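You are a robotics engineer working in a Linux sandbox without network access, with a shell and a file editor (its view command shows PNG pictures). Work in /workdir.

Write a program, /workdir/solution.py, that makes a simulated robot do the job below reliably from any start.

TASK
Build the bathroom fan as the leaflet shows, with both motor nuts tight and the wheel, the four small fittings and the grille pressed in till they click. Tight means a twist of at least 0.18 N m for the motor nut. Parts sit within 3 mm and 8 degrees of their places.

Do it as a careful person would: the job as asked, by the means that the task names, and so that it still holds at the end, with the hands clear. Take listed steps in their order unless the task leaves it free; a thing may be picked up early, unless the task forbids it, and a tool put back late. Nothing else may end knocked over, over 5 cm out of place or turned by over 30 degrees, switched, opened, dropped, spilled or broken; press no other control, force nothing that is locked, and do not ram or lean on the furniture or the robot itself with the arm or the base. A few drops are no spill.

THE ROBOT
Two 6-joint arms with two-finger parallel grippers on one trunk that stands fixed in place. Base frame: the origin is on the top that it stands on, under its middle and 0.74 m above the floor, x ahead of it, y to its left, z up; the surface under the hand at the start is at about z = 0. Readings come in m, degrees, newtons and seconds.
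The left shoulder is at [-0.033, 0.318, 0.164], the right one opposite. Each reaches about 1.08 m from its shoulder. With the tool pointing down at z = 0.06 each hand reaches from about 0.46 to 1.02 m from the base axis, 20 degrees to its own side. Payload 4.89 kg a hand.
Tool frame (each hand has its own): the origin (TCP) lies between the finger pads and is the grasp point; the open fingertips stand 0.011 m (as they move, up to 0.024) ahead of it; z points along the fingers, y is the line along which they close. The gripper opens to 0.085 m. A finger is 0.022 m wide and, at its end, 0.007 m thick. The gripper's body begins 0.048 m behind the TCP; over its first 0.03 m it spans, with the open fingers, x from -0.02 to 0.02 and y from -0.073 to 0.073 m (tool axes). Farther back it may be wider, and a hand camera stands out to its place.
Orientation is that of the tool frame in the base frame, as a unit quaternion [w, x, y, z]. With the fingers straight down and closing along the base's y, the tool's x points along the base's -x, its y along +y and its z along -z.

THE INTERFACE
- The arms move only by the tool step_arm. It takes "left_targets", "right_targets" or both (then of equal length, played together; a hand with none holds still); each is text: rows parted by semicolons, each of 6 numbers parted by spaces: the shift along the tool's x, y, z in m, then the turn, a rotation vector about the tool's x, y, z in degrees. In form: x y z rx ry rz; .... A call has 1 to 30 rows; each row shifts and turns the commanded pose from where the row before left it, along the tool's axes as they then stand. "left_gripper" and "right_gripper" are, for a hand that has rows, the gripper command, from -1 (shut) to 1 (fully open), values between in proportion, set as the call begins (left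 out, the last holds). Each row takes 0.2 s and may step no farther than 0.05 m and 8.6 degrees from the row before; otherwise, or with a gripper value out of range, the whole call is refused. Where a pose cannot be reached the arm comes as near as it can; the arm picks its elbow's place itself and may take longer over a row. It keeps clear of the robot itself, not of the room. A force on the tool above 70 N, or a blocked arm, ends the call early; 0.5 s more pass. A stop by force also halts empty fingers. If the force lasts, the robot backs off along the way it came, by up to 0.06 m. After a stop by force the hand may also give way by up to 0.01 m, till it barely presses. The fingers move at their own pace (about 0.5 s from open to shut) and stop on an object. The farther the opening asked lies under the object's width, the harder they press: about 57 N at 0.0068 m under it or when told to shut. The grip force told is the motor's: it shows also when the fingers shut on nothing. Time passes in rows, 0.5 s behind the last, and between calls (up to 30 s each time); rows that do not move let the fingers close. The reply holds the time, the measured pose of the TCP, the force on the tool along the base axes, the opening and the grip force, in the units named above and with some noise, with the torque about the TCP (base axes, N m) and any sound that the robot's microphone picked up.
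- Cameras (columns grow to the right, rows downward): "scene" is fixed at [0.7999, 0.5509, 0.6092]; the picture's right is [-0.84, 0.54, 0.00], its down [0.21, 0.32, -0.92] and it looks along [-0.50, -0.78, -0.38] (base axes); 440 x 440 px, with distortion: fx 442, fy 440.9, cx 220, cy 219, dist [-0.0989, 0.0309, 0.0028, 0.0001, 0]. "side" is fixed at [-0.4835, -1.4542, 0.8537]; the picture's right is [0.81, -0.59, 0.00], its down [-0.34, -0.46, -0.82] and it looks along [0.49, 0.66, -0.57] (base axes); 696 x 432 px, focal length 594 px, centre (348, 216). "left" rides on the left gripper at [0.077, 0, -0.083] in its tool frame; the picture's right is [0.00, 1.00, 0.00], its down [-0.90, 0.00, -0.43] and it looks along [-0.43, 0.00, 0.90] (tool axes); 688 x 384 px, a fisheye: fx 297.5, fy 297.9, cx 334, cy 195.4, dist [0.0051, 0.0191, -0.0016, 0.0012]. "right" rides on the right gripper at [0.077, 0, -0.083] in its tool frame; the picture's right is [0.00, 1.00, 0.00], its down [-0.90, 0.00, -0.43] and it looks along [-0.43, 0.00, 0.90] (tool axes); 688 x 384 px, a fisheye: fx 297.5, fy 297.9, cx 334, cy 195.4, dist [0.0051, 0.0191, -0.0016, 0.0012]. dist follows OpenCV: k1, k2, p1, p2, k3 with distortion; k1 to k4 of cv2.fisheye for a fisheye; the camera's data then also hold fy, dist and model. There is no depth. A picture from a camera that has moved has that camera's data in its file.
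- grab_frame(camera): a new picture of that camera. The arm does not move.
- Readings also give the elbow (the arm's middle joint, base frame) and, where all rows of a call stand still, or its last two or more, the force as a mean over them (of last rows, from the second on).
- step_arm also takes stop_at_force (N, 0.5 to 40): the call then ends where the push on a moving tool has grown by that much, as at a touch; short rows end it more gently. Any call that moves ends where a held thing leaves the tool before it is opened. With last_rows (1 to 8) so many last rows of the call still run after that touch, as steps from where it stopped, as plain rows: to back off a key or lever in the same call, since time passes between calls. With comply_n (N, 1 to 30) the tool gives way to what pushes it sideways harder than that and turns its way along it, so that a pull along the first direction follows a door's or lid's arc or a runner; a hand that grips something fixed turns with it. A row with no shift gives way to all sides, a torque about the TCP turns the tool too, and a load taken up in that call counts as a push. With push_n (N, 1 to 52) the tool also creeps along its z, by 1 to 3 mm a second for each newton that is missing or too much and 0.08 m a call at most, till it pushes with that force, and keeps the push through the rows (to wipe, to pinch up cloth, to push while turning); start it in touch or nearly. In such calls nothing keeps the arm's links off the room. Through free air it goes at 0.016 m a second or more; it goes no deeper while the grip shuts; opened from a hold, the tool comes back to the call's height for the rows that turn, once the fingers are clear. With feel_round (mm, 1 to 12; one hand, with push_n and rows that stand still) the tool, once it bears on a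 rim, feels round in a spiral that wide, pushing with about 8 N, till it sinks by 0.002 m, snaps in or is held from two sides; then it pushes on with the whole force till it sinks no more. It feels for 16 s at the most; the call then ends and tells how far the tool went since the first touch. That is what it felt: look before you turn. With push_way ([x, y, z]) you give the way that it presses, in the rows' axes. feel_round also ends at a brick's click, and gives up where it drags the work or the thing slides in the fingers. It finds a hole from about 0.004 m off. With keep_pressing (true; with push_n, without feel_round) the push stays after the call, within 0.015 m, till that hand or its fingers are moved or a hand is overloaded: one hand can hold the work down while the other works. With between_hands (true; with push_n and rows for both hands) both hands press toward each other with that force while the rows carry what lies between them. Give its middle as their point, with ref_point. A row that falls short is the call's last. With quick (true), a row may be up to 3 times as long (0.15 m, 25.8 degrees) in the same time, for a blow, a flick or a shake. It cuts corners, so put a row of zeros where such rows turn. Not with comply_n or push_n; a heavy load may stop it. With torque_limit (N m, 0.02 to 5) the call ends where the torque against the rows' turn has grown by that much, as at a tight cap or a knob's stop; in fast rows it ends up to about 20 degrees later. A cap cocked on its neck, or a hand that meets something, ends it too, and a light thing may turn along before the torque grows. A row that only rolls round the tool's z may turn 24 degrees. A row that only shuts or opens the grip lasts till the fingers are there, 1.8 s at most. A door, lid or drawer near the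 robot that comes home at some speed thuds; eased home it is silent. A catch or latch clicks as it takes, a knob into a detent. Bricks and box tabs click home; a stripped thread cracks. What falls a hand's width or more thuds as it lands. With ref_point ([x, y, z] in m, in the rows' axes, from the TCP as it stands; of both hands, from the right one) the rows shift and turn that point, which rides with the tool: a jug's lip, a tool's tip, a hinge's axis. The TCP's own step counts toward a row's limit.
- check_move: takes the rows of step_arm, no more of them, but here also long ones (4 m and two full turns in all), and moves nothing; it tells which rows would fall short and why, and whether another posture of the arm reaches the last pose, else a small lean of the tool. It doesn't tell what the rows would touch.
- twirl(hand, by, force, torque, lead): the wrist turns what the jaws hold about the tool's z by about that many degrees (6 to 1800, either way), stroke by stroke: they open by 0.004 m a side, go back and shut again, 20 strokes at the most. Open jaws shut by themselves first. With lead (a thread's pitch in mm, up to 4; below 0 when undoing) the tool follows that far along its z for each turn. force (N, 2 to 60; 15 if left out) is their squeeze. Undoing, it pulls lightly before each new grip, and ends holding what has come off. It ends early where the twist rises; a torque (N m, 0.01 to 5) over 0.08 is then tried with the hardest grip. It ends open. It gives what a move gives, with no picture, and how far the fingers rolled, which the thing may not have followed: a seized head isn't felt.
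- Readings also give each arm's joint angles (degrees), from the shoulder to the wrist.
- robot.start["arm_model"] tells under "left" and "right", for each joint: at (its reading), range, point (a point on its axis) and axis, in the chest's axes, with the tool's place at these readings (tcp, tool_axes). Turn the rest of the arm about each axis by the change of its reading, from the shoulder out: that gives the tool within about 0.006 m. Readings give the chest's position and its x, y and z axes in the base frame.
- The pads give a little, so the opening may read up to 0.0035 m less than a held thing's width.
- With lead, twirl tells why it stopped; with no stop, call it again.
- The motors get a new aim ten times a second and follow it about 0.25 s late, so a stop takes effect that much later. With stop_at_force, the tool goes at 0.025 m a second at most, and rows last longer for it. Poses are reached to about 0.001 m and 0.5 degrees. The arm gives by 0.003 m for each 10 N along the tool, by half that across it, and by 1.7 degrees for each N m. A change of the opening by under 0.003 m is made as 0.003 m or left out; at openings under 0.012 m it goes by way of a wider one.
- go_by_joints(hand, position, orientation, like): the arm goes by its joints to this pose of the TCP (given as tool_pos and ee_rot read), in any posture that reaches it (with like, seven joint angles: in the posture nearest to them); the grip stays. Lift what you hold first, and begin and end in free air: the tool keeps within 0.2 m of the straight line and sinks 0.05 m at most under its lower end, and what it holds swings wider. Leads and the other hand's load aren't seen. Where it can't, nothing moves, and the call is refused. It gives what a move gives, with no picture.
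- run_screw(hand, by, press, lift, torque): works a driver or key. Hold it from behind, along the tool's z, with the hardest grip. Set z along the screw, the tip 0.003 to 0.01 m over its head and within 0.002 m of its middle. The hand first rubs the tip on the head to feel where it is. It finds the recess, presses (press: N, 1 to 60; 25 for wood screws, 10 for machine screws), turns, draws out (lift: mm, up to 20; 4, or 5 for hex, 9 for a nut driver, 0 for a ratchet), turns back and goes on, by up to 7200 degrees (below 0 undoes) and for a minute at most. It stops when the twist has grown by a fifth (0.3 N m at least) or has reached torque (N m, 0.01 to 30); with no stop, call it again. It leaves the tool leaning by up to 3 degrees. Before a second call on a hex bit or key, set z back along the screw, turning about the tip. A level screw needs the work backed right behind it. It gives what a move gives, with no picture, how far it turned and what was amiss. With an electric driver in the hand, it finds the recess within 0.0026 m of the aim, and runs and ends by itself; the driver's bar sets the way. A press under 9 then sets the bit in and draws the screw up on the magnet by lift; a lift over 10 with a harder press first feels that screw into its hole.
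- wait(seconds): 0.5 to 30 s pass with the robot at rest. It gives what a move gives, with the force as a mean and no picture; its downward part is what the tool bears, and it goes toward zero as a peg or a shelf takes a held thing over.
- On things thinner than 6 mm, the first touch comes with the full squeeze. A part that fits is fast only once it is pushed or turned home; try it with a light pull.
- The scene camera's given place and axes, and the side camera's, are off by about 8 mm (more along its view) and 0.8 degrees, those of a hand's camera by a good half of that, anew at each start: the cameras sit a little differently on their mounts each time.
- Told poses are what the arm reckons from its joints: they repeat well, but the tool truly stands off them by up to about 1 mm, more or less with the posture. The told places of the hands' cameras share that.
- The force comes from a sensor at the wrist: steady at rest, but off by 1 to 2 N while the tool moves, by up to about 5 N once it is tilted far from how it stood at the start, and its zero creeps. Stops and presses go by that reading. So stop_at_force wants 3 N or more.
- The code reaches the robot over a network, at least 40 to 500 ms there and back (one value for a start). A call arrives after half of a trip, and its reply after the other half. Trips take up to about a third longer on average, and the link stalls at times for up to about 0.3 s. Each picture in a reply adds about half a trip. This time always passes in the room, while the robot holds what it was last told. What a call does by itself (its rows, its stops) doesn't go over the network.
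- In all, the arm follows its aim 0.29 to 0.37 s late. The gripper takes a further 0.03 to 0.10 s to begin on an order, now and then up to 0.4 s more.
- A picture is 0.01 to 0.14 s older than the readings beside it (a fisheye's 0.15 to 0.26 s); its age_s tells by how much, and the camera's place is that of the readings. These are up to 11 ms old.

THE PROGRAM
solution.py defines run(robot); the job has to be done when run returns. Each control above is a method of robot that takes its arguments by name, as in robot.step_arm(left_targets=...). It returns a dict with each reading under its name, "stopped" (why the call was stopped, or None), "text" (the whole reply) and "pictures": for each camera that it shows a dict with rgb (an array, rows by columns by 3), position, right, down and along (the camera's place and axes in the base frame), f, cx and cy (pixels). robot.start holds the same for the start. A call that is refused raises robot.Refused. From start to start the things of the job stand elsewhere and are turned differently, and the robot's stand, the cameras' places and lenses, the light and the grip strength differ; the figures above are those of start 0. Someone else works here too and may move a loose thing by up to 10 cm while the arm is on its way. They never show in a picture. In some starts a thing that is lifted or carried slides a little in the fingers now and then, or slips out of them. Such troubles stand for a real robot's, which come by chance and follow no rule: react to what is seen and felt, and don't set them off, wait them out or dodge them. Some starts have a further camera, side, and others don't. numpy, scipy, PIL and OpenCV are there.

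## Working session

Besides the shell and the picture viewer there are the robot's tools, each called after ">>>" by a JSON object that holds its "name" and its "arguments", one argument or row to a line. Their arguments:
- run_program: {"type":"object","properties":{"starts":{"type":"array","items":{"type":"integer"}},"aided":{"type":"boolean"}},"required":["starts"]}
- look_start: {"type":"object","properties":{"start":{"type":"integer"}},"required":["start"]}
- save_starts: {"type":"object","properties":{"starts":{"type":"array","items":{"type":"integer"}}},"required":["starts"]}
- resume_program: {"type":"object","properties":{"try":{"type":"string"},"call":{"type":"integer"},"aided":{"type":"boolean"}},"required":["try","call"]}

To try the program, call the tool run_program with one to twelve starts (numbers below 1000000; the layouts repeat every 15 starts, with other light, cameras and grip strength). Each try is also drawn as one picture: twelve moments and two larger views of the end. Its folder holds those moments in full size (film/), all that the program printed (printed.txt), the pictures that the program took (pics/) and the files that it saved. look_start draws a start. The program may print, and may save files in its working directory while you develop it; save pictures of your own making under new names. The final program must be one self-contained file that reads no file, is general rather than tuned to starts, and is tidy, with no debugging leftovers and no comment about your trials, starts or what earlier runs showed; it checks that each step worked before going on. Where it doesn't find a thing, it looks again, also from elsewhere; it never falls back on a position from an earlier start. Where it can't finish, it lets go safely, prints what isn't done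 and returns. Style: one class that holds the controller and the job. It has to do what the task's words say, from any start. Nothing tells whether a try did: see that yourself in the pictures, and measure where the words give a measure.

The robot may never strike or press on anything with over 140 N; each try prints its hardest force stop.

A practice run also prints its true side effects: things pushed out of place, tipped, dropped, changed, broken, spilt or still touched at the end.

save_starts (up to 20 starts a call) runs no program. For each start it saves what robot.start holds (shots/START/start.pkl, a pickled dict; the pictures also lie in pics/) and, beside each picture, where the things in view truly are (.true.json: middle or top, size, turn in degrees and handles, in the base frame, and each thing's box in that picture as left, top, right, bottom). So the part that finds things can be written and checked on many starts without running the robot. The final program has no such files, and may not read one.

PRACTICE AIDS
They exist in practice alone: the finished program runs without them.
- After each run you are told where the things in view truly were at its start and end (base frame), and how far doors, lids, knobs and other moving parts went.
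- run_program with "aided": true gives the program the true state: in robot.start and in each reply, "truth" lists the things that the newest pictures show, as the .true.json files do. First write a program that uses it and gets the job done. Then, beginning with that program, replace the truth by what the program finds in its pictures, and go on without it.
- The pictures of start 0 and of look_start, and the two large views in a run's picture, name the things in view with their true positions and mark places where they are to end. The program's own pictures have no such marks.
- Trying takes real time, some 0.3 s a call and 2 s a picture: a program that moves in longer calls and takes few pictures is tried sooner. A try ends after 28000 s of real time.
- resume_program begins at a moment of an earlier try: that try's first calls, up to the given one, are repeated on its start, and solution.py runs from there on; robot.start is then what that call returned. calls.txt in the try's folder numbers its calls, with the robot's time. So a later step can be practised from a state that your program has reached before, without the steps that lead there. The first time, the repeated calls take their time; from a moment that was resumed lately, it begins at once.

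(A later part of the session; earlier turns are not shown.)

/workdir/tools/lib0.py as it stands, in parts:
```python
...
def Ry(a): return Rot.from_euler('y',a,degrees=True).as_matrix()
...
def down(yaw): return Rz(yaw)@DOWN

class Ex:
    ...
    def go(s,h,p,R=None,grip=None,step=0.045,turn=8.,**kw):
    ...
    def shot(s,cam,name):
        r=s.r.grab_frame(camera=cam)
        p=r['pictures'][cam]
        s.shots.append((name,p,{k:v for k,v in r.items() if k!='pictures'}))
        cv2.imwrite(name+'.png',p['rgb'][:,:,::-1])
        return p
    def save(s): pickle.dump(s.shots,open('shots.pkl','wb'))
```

View /workdir/view/leaf1.png

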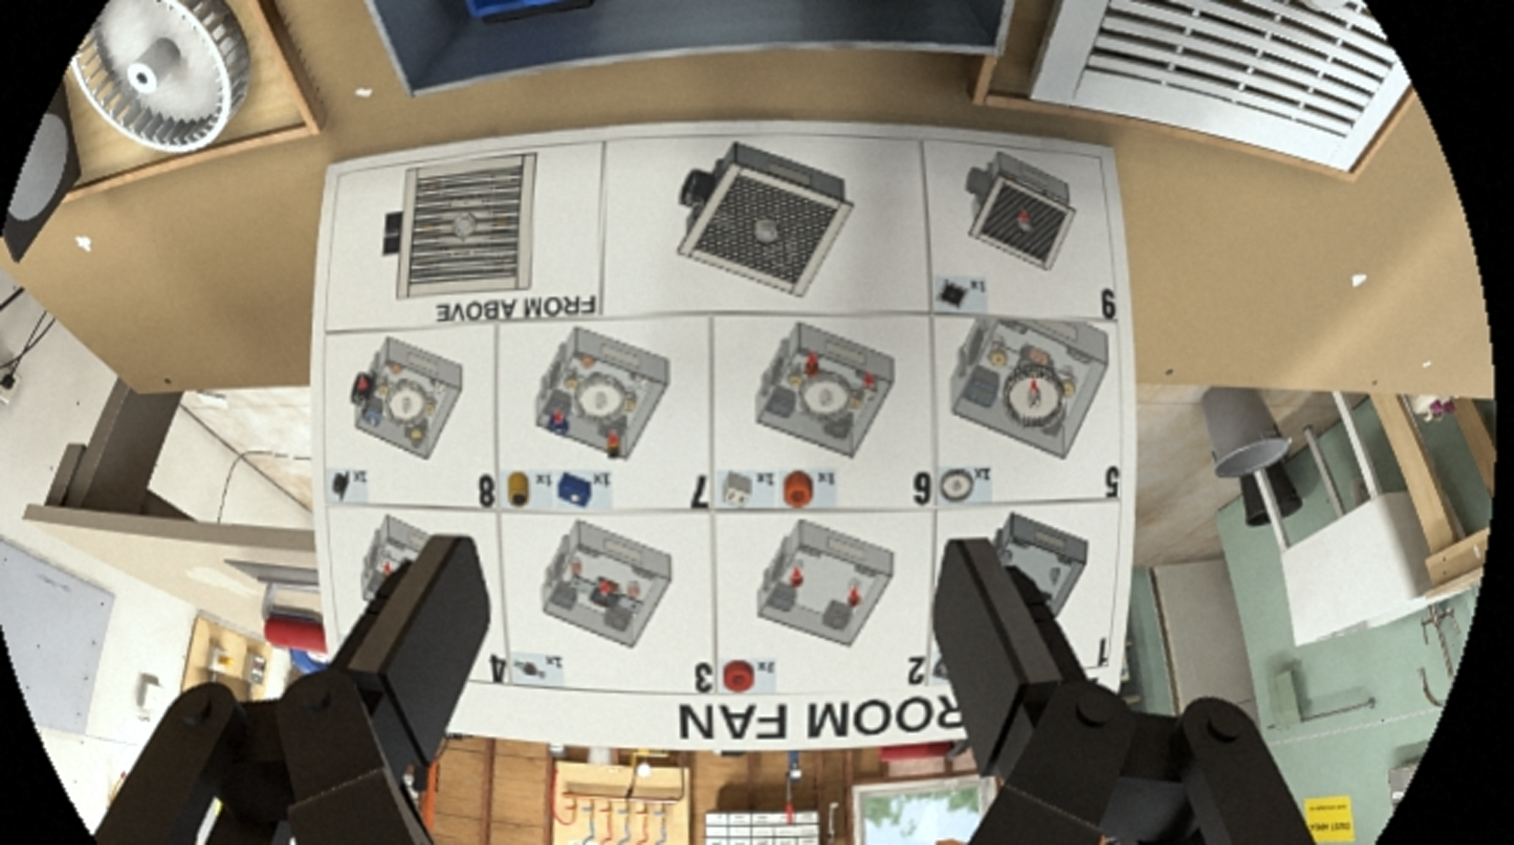

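View /workdir/view/house1.png

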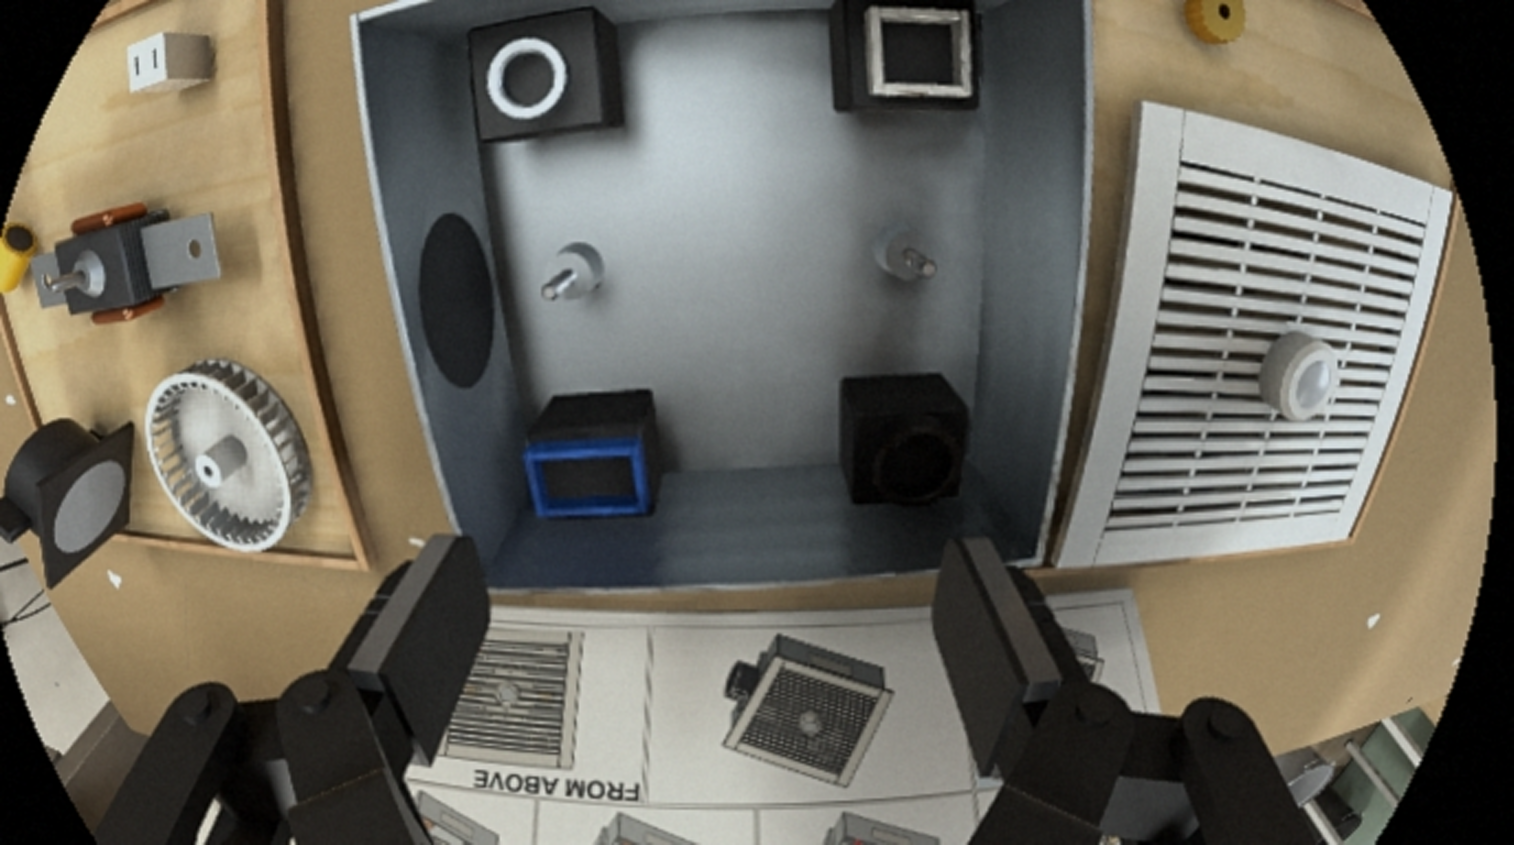

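```bash
cd /workdir; cat tools/lib0.py > solution.py; cat >> solution.py <<'E'
CAM=np.array([0.077,0,-0.083])
def campose(c,R): return np.array(c)-R@CAM
def run(robot):
    e=Ex(robot)
    print(robot.start['truth'][0])
    e.go('right',[0.30,-0.75,0.33],down(0))
    R=down(0)@Ry(-35)
    n=np.array([-0.87,0,0.5]); u=np.array([0.5,0,0.87]); c=np.array([0.618,-0.555,0.133])
    e.go('right',[0.40,-0.62,0.30],R)
    k=0
    for du in (0.11,0.03):
        for dy in (-0.12,-0.04,0.04,0.12) if du>0.1 else (0.12,0.04,-0.04,-0.12):
            e.go('right',campose(c+n*0.165+u*du+[0,dy,0],R),R,stop_at_force=10) if False else e.go('right',campose(c+n*0.17+u*du+[0,dy,0],R),R)
            e.shot('right','leaf%d'%k); k+=1
    print([t for t in e.shots[-1][2]['truth'] if 'leaf' in t['name']])
    e.go('right',[0.36,-0.6,0.30],down(0))
    k=0
    for (x,y,z,yaw) in [(0.36,-0.57,0.2,0),(0.35,-0.62,0.14,0),(0.35,-0.52,0.14,0),(0.40,-0.57,0.14,0),(0.35,-0.60,0.15,-90),(0.35,-0.68,0.14,-90),(0.35,-0.74,0.14,-90),(0.35,-0.6,0.2,-45),(0.35,-0.70,0.15,0),(0.35,-0.70,0.15,90),(0.35,-0.66,0.12,90)]:
        e.go('right',[x,y,z],down(yaw))
        e.shot('right','house%d'%k); k+=1
    e.save()
E
```

```text
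(no output)
```

>>> {"name": "run_program", "arguments": {
  "starts": [0],
  "aided": true
}}

```text
start 0: the program ran to its end; ended at 37 s after 41 calls; force stops 0; side effects: none; picture: runs/003_start0/film.png
truly, at the start (base frame, m): fan housing middle [0.35, -0.568, 0.041], turned -86.0 degrees; motor mount middle [0.095, -0.319, 0.006], turned -152.0 degrees; fan motor middle [0.325, -0.855, 0.038], turned -90.0 degrees; motor mount middle [0.083, -0.178, 0.006], turned 159.0 degrees; duct collar middle [0.44, -0.949, 0.051], turned -124.0 degrees; motor nut middle [0.265, -0.13, 0.008], turned -90.0 degrees; motor capacitor middle [0.308, -0.976, 0.019], turned -60.0 degrees; motor nut middle [0.233, -0.373, 0.014], turned 159.0 degrees; blower wheel middle [0.432, -0.825, 0.019], turned -90.0 degrees; fan grille middle [0.383, -0.3, 0.023], turned -90.0 degrees; fan receptacle middle [0.242, -0.805, 0.021], turned -90.0 degrees; cable gland middle [0.147, -0.971, 0.014], turned 29.0 degrees; humidity sensor middle [0.242, -0.97, 0.022], turned -90.0 degrees; orange crew t-shirt middle [0.192, 0.143, 0.044], its own corners (two of the hem, then the upper outer ends) [[0.098, 0.135, 0.003], [0.202, 0.162, 0.002], [0.111, 0.014, 0.012], [0.123, 0.202, 0.001]], the middle of its top edge [0.302, 0.111, 0.004], 12% lying open; fan parts board middle [0.35, -0.89, 0.006], turned -90.0 degrees; fan grille board middle [0.35, -0.3, 0.006], turned -90.0 degrees
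truly, at the end (base frame, m): fan housing middle [0.35, -0.568, 0.041], turned -86.0 degrees; motor mount middle [0.095, -0.319, 0.006], turned -152.0 degrees; fan motor middle [0.325, -0.855, 0.038], turned -90.0 degrees; motor mount middle [0.083, -0.178, 0.006], turned 159.0 degrees; duct collar middle [0.44, -0.949, 0.051], turned -124.0 degrees; motor nut middle [0.265, -0.13, 0.008], turned -90.0 degrees; motor capacitor middle [0.308, -0.976, 0.019], turned -60.0 degrees; motor nut middle [0.233, -0.373, 0.014], turned 159.0 degrees; blower wheel middle [0.432, -0.825, 0.019], turned -90.0 degrees; fan grille middle [0.383, -0.3, 0.023], turned -90.0 degrees; fan receptacle middle [0.242, -0.805, 0.021], turned -90.0 degrees; cable gland middle [0.147, -0.971, 0.014], turned 29.0 degrees; humidity sensor middle [0.242, -0.97, 0.022], turned -90.0 degrees; fan parts board middle [0.35, -0.89, 0.006], turned -90.0 degrees; fan leaflet middle [0.618, -0.555, 0.133], turned -89.0 degrees; fan grille board middle [0.35, -0.3, 0.006], turned -90.0 degrees
ght go [ 0.5958 -0.435   0.2203] err [-0.3 -0.1  0.6] 0.41 F [1.8, 0.4, -0.9] gap 0.0851 q [-22.0, -4.4, 0.0, 128.9, 157.3, 77.5, -18.1] None [] 10.6
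right go [ 0.5958 -0.515   0.2203] err [ 0.4 -0.9 -0.3] 0.20 F [2.1, 0.2, -0.8] gap 0.0851 q [-32.8, -3.2, 0.0, 127.6, 154.9, 71.8, -27.7] None [] 11.8
right go [ 0.5958 -0.595   0.2203] err [0.3 0.5 0.2] 0.18 F [1.8, -0.2, -0.6] gap 0.0851 q [-41.6, -0.3, 0.0, 123.8, 151.0, 67.7, -36.3] None [] 13.1
right go [ 0.5958 -0.675   0.2203] err [ 0.4 -0.4  0.1] 0.32 F [1.9, 0.5, -1.0] gap 0.0851 q [-49.1, 4.2, 0.0, 118.2, 147.0, 64.5, -43.7] None [] 14.4
[{'name': 'fan leaflet', 'centre': [0.618, -0.555, 0.133], 'size': [0.42, 0.193, 0.265], 'yaw': -89.0, 'tilt': 0, 'foot_top_z': [0.0, 0.265]}]
right go [ 0.36 -0.6   0.3 ] err [-0.2  0.7 -0.3] 0.54 F [1.2, -1.1, 0.4] gap 0.0851 q [-53.8, -23.7, 0.0, 115.4, 91.9, 89.6, -53.5] None [] 16.5
right go [ 0.36 -0.57  0.2 ] err [-1.   0.  -0.2] 0.34 F [1.3, -1.3, -0.1] gap 0.0851 q [-50.1, -23.4, 0.0, 130.0, 106.6, 90.2, -50.3] None [] 17.8
right go [ 0.35 -0.62  0.14] err [0.3 0.5 0.2] 0.34 F [0.1, -1.1, 0.3] gap 0.0851 q [-56.8, -15.8, 0.0, 134.9, 118.9, 90.1, -57.0] None [] 19.1
right go [ 0.35 -0.52  0.14] err [ 0.7 -0.1  0.1] 0.38 F [1.0, -1.0, -1.0] gap 0.0851 q [-44.9, -24.8, 0.0, 140.2, 115.5, 90.0, -44.5] None [] 20.6
right go [ 0.4  -0.57  0.14] err [-0.6 -0.5 -0.6] 0.16 F [0.5, -0.9, -0.4] gap 0.0851 q [-45.2, -12.5, 0.0, 132.8, 120.2, 89.9, -45.3] None [] 21.8
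right go [ 0.35 -0.6   0.15] err [0.4 0.4 0.3] 0.23 F [0.6, -0.7, -0.7] gap 0.0851 q [-54.7, -18.9, 0.0, 135.2, 116.5, 90.2, 35.5] None [] 25.2
right go [ 0.35 -0.68  0.14] err [ 0.2 -0.9  0.2] 0.20 F [1.2, -0.3, -0.5] gap 0.0851 q [-62.0, -9.5, 0.0, 130.3, 120.7, 90.0, 28.1] None [] 26.6
right go [ 0.35 -0.74  0.14] err [0.3 0.7 0.7] 0.36 F [0.7, 0.6, 0.3] gap 0.0851 q [-65.8, -3.1, 0.0, 124.7, 121.4, 89.9, 23.8] None [] 27.8
right go [ 0.35 -0.6   0.2 ] err [-0.4  0.3 -1.5] 0.26 F [0.3, -1.3, -0.2] gap 0.0851 q [-55.0, -22.3, 0.0, 129.7, 107.5, 90.0, -9.9] None [] 29.9
right go [ 0.35 -0.7   0.15] err [ 0.2 -0.5 -0.1] 0.43 F [1.2, -0.7, 0.2] gap 0.0851 q [-63.2, -8.1, 0.0, 127.5, 119.4, 90.2, -63.5] None [] 32.0
right go [ 0.35 -0.7   0.15] err [ 0.4 -0.4 -0.2] 0.42 F [0.3, -1.1, -1.3] gap 0.0851 q [-63.5, -8.2, 0.0, 127.6, 119.4, 89.8, -153.1] None [] 35.2
right go [ 0.35 -0.66  0.12] err [-0.3 -0.1  0.1] 0.11 F [1.0, -1.6, -0.3] gap 0.0851 q [-60.6, -9.8, 0.0, 134.1, 124.2, 89.9, -150.6] None [] 36.5
```

```bash
cd /workdir; cat > tools/cam.py <<'E'
import numpy as np, cv2, pickle
from scipy.spatial.transform import Rotation as Rot
def camR(p): return np.stack([p['right'],p['down'],p['along']],1)
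def project(p,X):
    X=np.asarray(X,float)
    c=(X-np.array(p['position']))@camR(p)
    fy=p.get('fy',p['f'])
    if p.get('model')=='fisheye':
        r=np.hypot(c[...,0],c[...,1]); th=np.arctan2(r,c[...,2]); k=p['dist']; t2=th*th
        d=th*(1+t2*(k[0]+t2*(k[1]+t2*(k[2]+t2*k[3]))))/np.maximum(r,1e-12)
        return np.stack([p['cx']+p['f']*c[...,0]*d,p['cy']+fy*c[...,1]*d],-1)
    x=c[...,0]/c[...,2];y=c[...,1]/c[...,2]
    if 'dist' in p:
        k1,k2,p1,p2,k3=p['dist']; r2=x*x+y*y; g=1+r2*(k1+r2*(k2+r2*k3))
        x,y=x*g+2*p1*x*y+p2*(r2+2*x*x),y*g+p1*(r2+2*y*y)+2*p2*x*y
    return np.stack([p['cx']+p['f']*x,p['cy']+fy*y],-1)
def ray(p,uv):
    uv=np.asarray(uv,float)
    x=(uv[...,0]-p['cx'])/p['f'];y=(uv[...,1]-p['cy'])/p.get('fy',p['f'])
    if p.get('model')=='fisheye':
        d=np.hypot(x,y);th=d.copy();k=p['dist']
        for i in range(12):
            t2=th*th; th=d/(1+t2*(k[0]+t2*(k[1]+t2*(k[2]+t2*k[3]))))
        s=np.sin(th)/np.maximum(d,1e-12)
        c=np.stack([x*s,y*s,np.cos(th)],-1)
    else:
        c=np.stack([x,y,np.ones_like(x)],-1); c/=np.linalg.norm(c,axis=-1,keepdims=True)
    return c@camR(p).T
def onz(p,uv,z):
    d=ray(p,uv);o=np.array(p['position']); return o+d*((z-o[2])/d[...,2])[...,None]
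def ortho(p,c,ax,ay,w,h,res):
    xs=(np.arange(int(w/res))-(int(w/res)-1)/2)*res; ys=(np.arange(int(h/res))-(int(h/res)-1)/2)*res
    X=np.array(c)+xs[None,:,None]*np.array(ax)+ys[:,None,None]*np.array(ay)
    uv=project(p,X).astype(np.float32)
    return cv2.remap(p['rgb'],uv[...,0],uv[...,1],cv2.INTER_CUBIC)
def load(run): return {n:(p,r) for n,p,r in pickle.load(open(f'runs/{run}/shots.pkl','rb'))}
def tri(obs):
    A=np.zeros((3,3));b=np.zeros(3)
    for p,uv in obs:
        d=ray(p,uv);M=np.eye(3)-np.outer(d,d);A+=M;b+=M@np.array(p['position'])
    X=np.linalg.solve(A,b)
    return X,[np.round(project(p,X)-uv,1) for p,uv in obs]
def show(name,im): cv2.imwrite(f'/workdir/view/{name}.png',np.ascontiguousarray(im[:,:,::-1]))
E
python3 -c "
import sys; sys.path.insert(0,'tools')
from cam import *
S=load('003_start0')
ims=[]
for k in range(8):
    p=S['leaf%d'%k][0]
    im=p['rgb'][::-1,::-1]
    ims.append(cv2.resize(im[100:384,200:500],None,fx=2,fy=2,interpolation=cv2.INTER_CUBIC))
show('a',np.vstack([np.hstack([ims[3],ims[1]]),np.hstack([ims[4],ims[6]])]))
show('b',np.vstack([np.hstack([ims[2],ims[0]]),np.hstack([ims[5],ims[7]])]))
"
```

```text
(no output)
```

View /workdir/view/a.png

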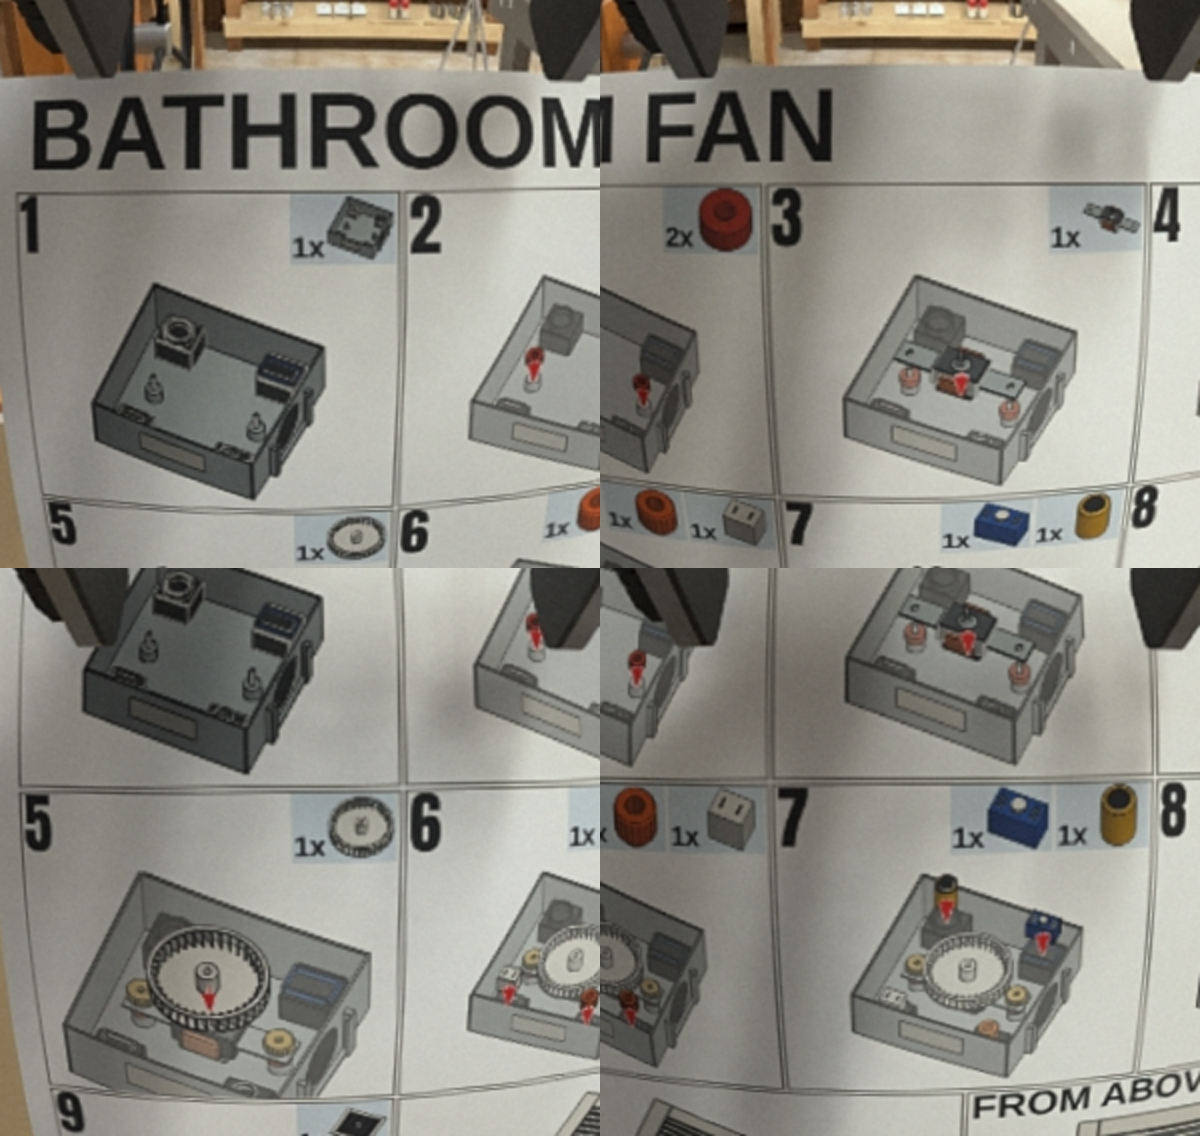

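View /workdir/view/b.png

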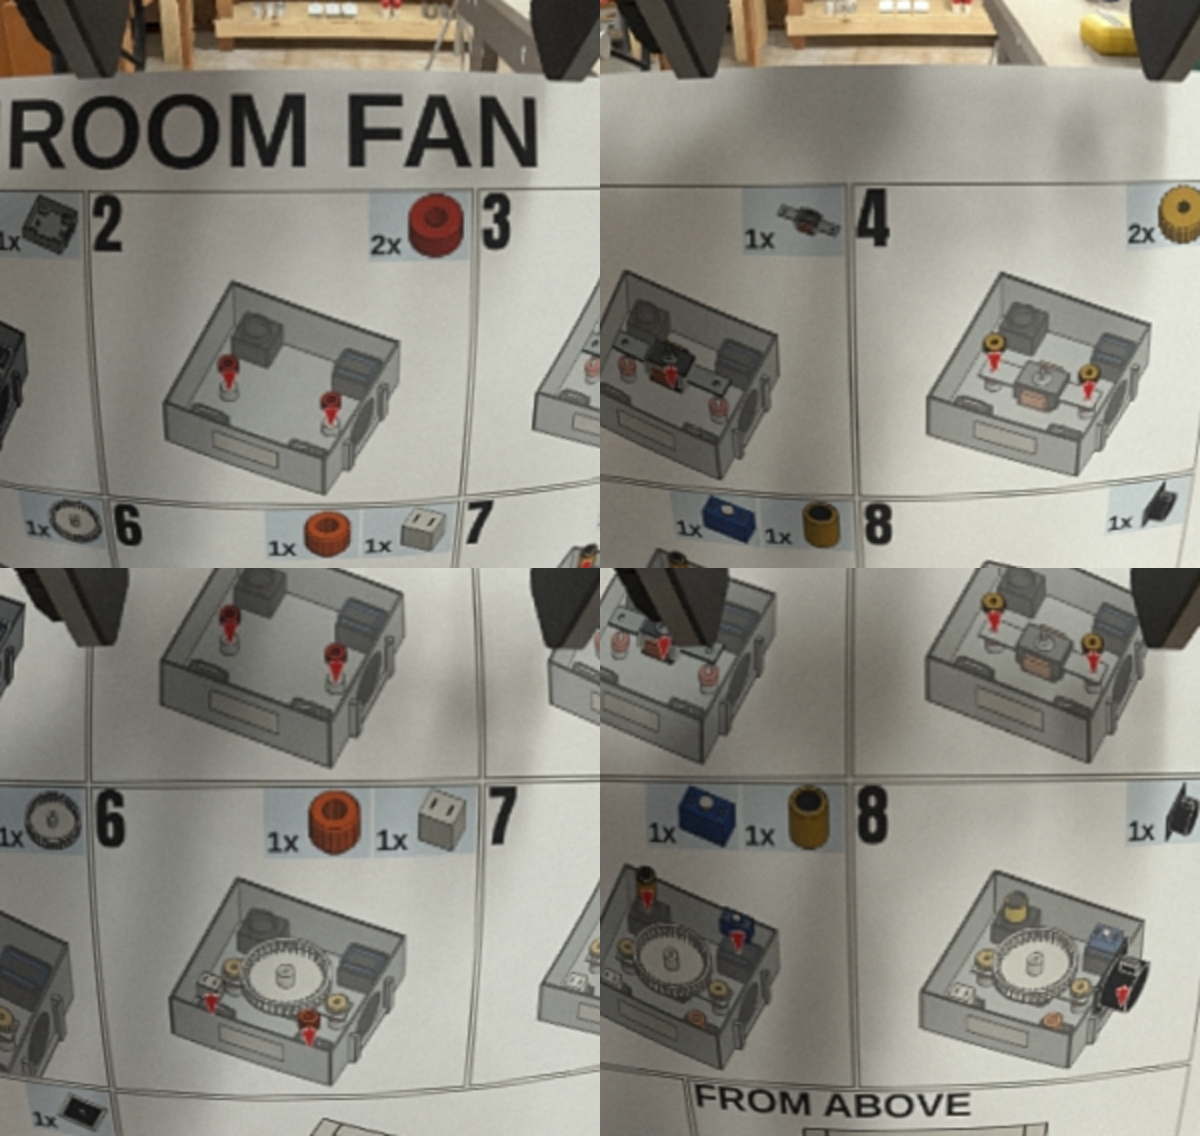

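```bash
cd /workdir; python3 -c "
import sys; sys.path.insert(0,'tools')
from cam import *
S=load('003_start0')
f=lambda n:cv2.resize(S[n][0]['rgb'][:,60:628],None,fx=1.4,fy=1.4,interpolation=cv2.INTER_CUBIC)
show('a',np.vstack([np.hstack([f('house1'),f('house4')]),np.hstack([f('house6'),f('house8')])]))
show('b',np.vstack([np.hstack([f('house5'),f('house9')]),np.hstack([f('house10'),f('house7')])]))
"
```

```text
(no output)
```

View /workdir/view/a.png

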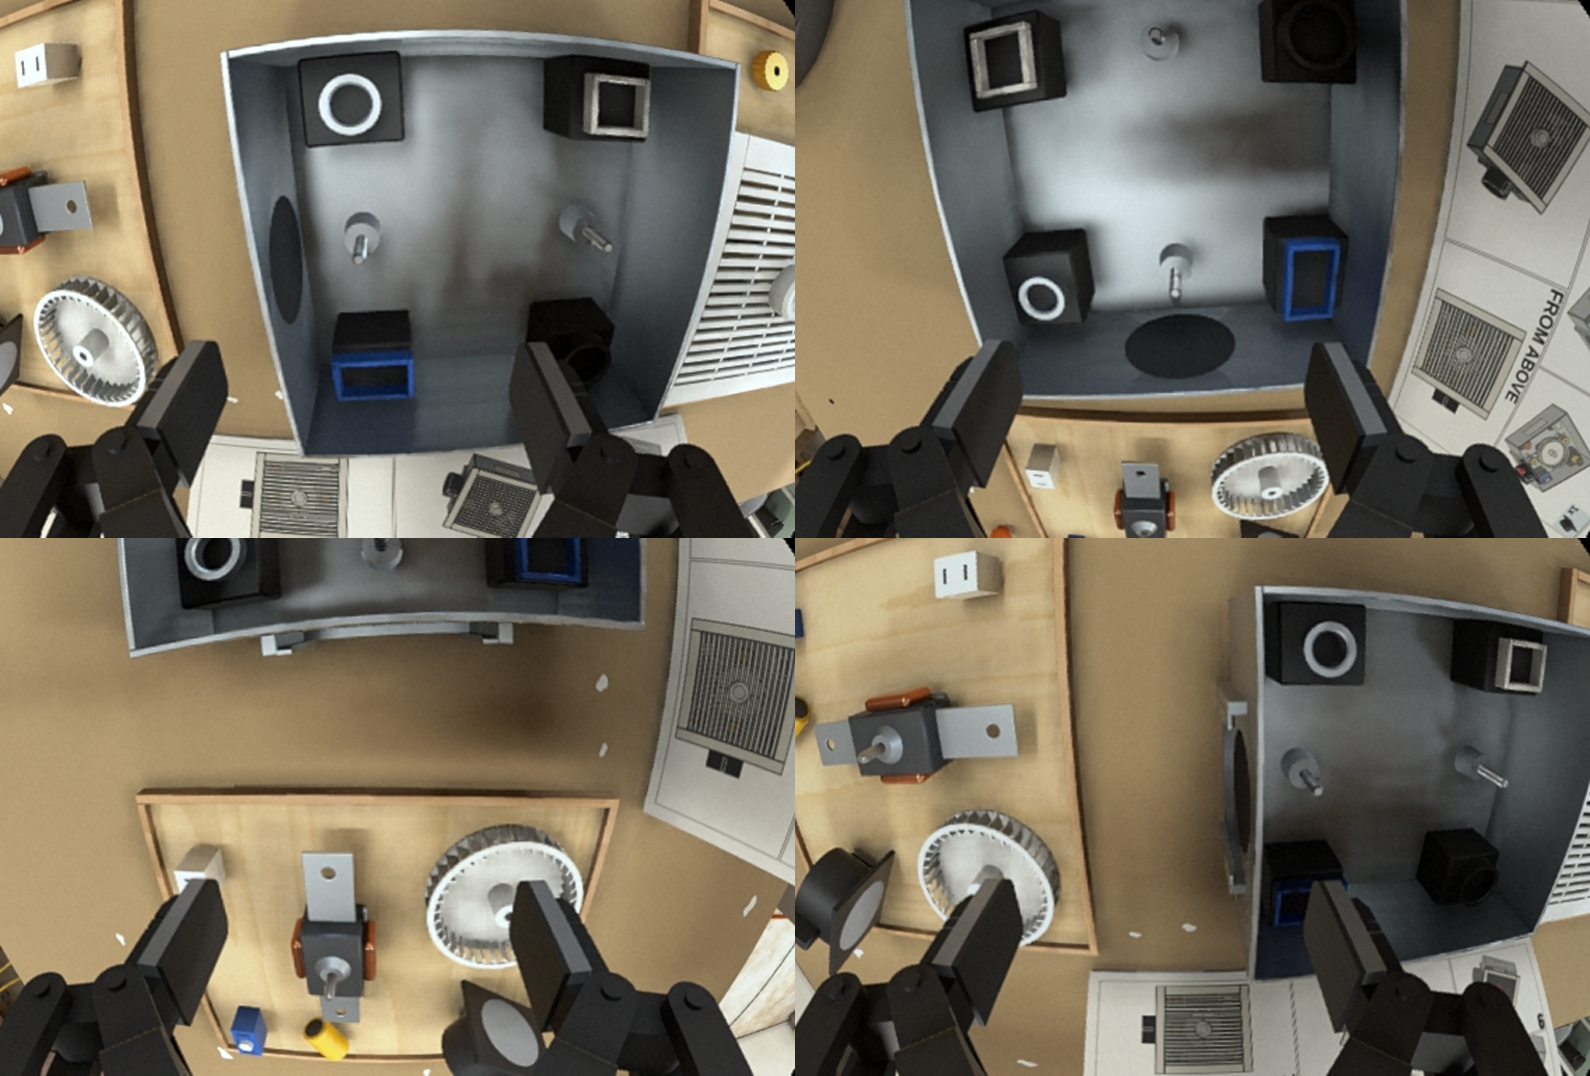

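View /workdir/runs/003_start0/film.png

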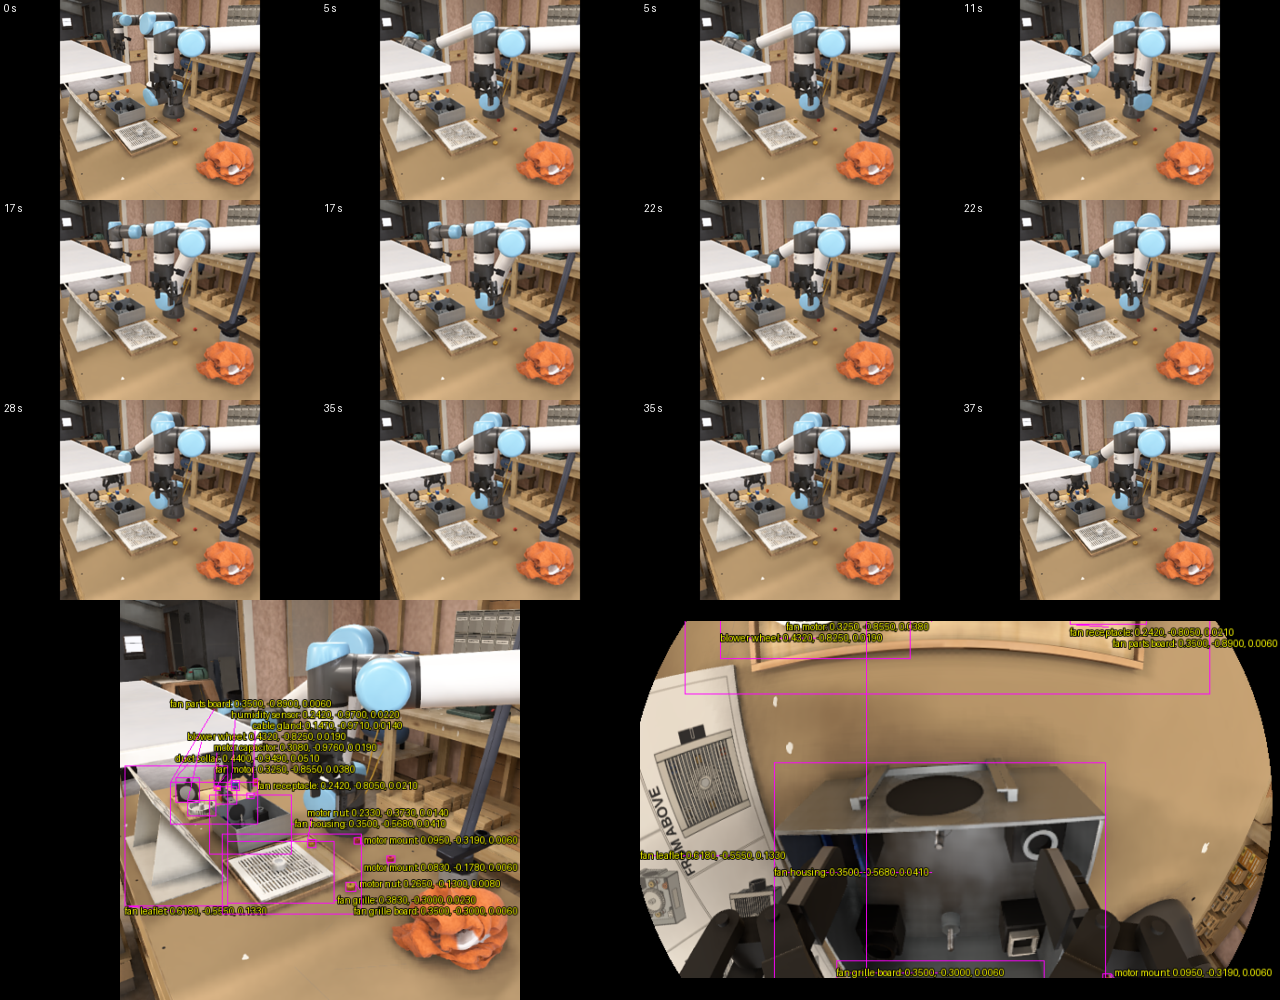

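```bash
cd /workdir; python3 -c "
import cv2,numpy as np
ims=[cv2.imread(f'shots/{s}/pics/000_right.png')[20:330,170:688] for s in range(15)]
for s,im in enumerate(ims): cv2.putText(im,str(s),(5,25),0,0.9,(0,0,255),2)
cv2.imwrite('view/a.png',np.vstack([np.hstack(ims[i:i+3]) for i in range(0,15,3)]))
ims=[cv2.imread(f'shots/{s}/pics/000_side.png')[60:400,130:650] for s in range(15)]
for s,im in enumerate(ims): cv2.putText(im,str(s),(5,25),0,0.9,(0,0,255),2)
cv2.imwrite('view/b.png',np.vstack([np.hstack(ims[i:i+3]) for i in range(0,15,3)]))
"
```

```text
(no output)
```

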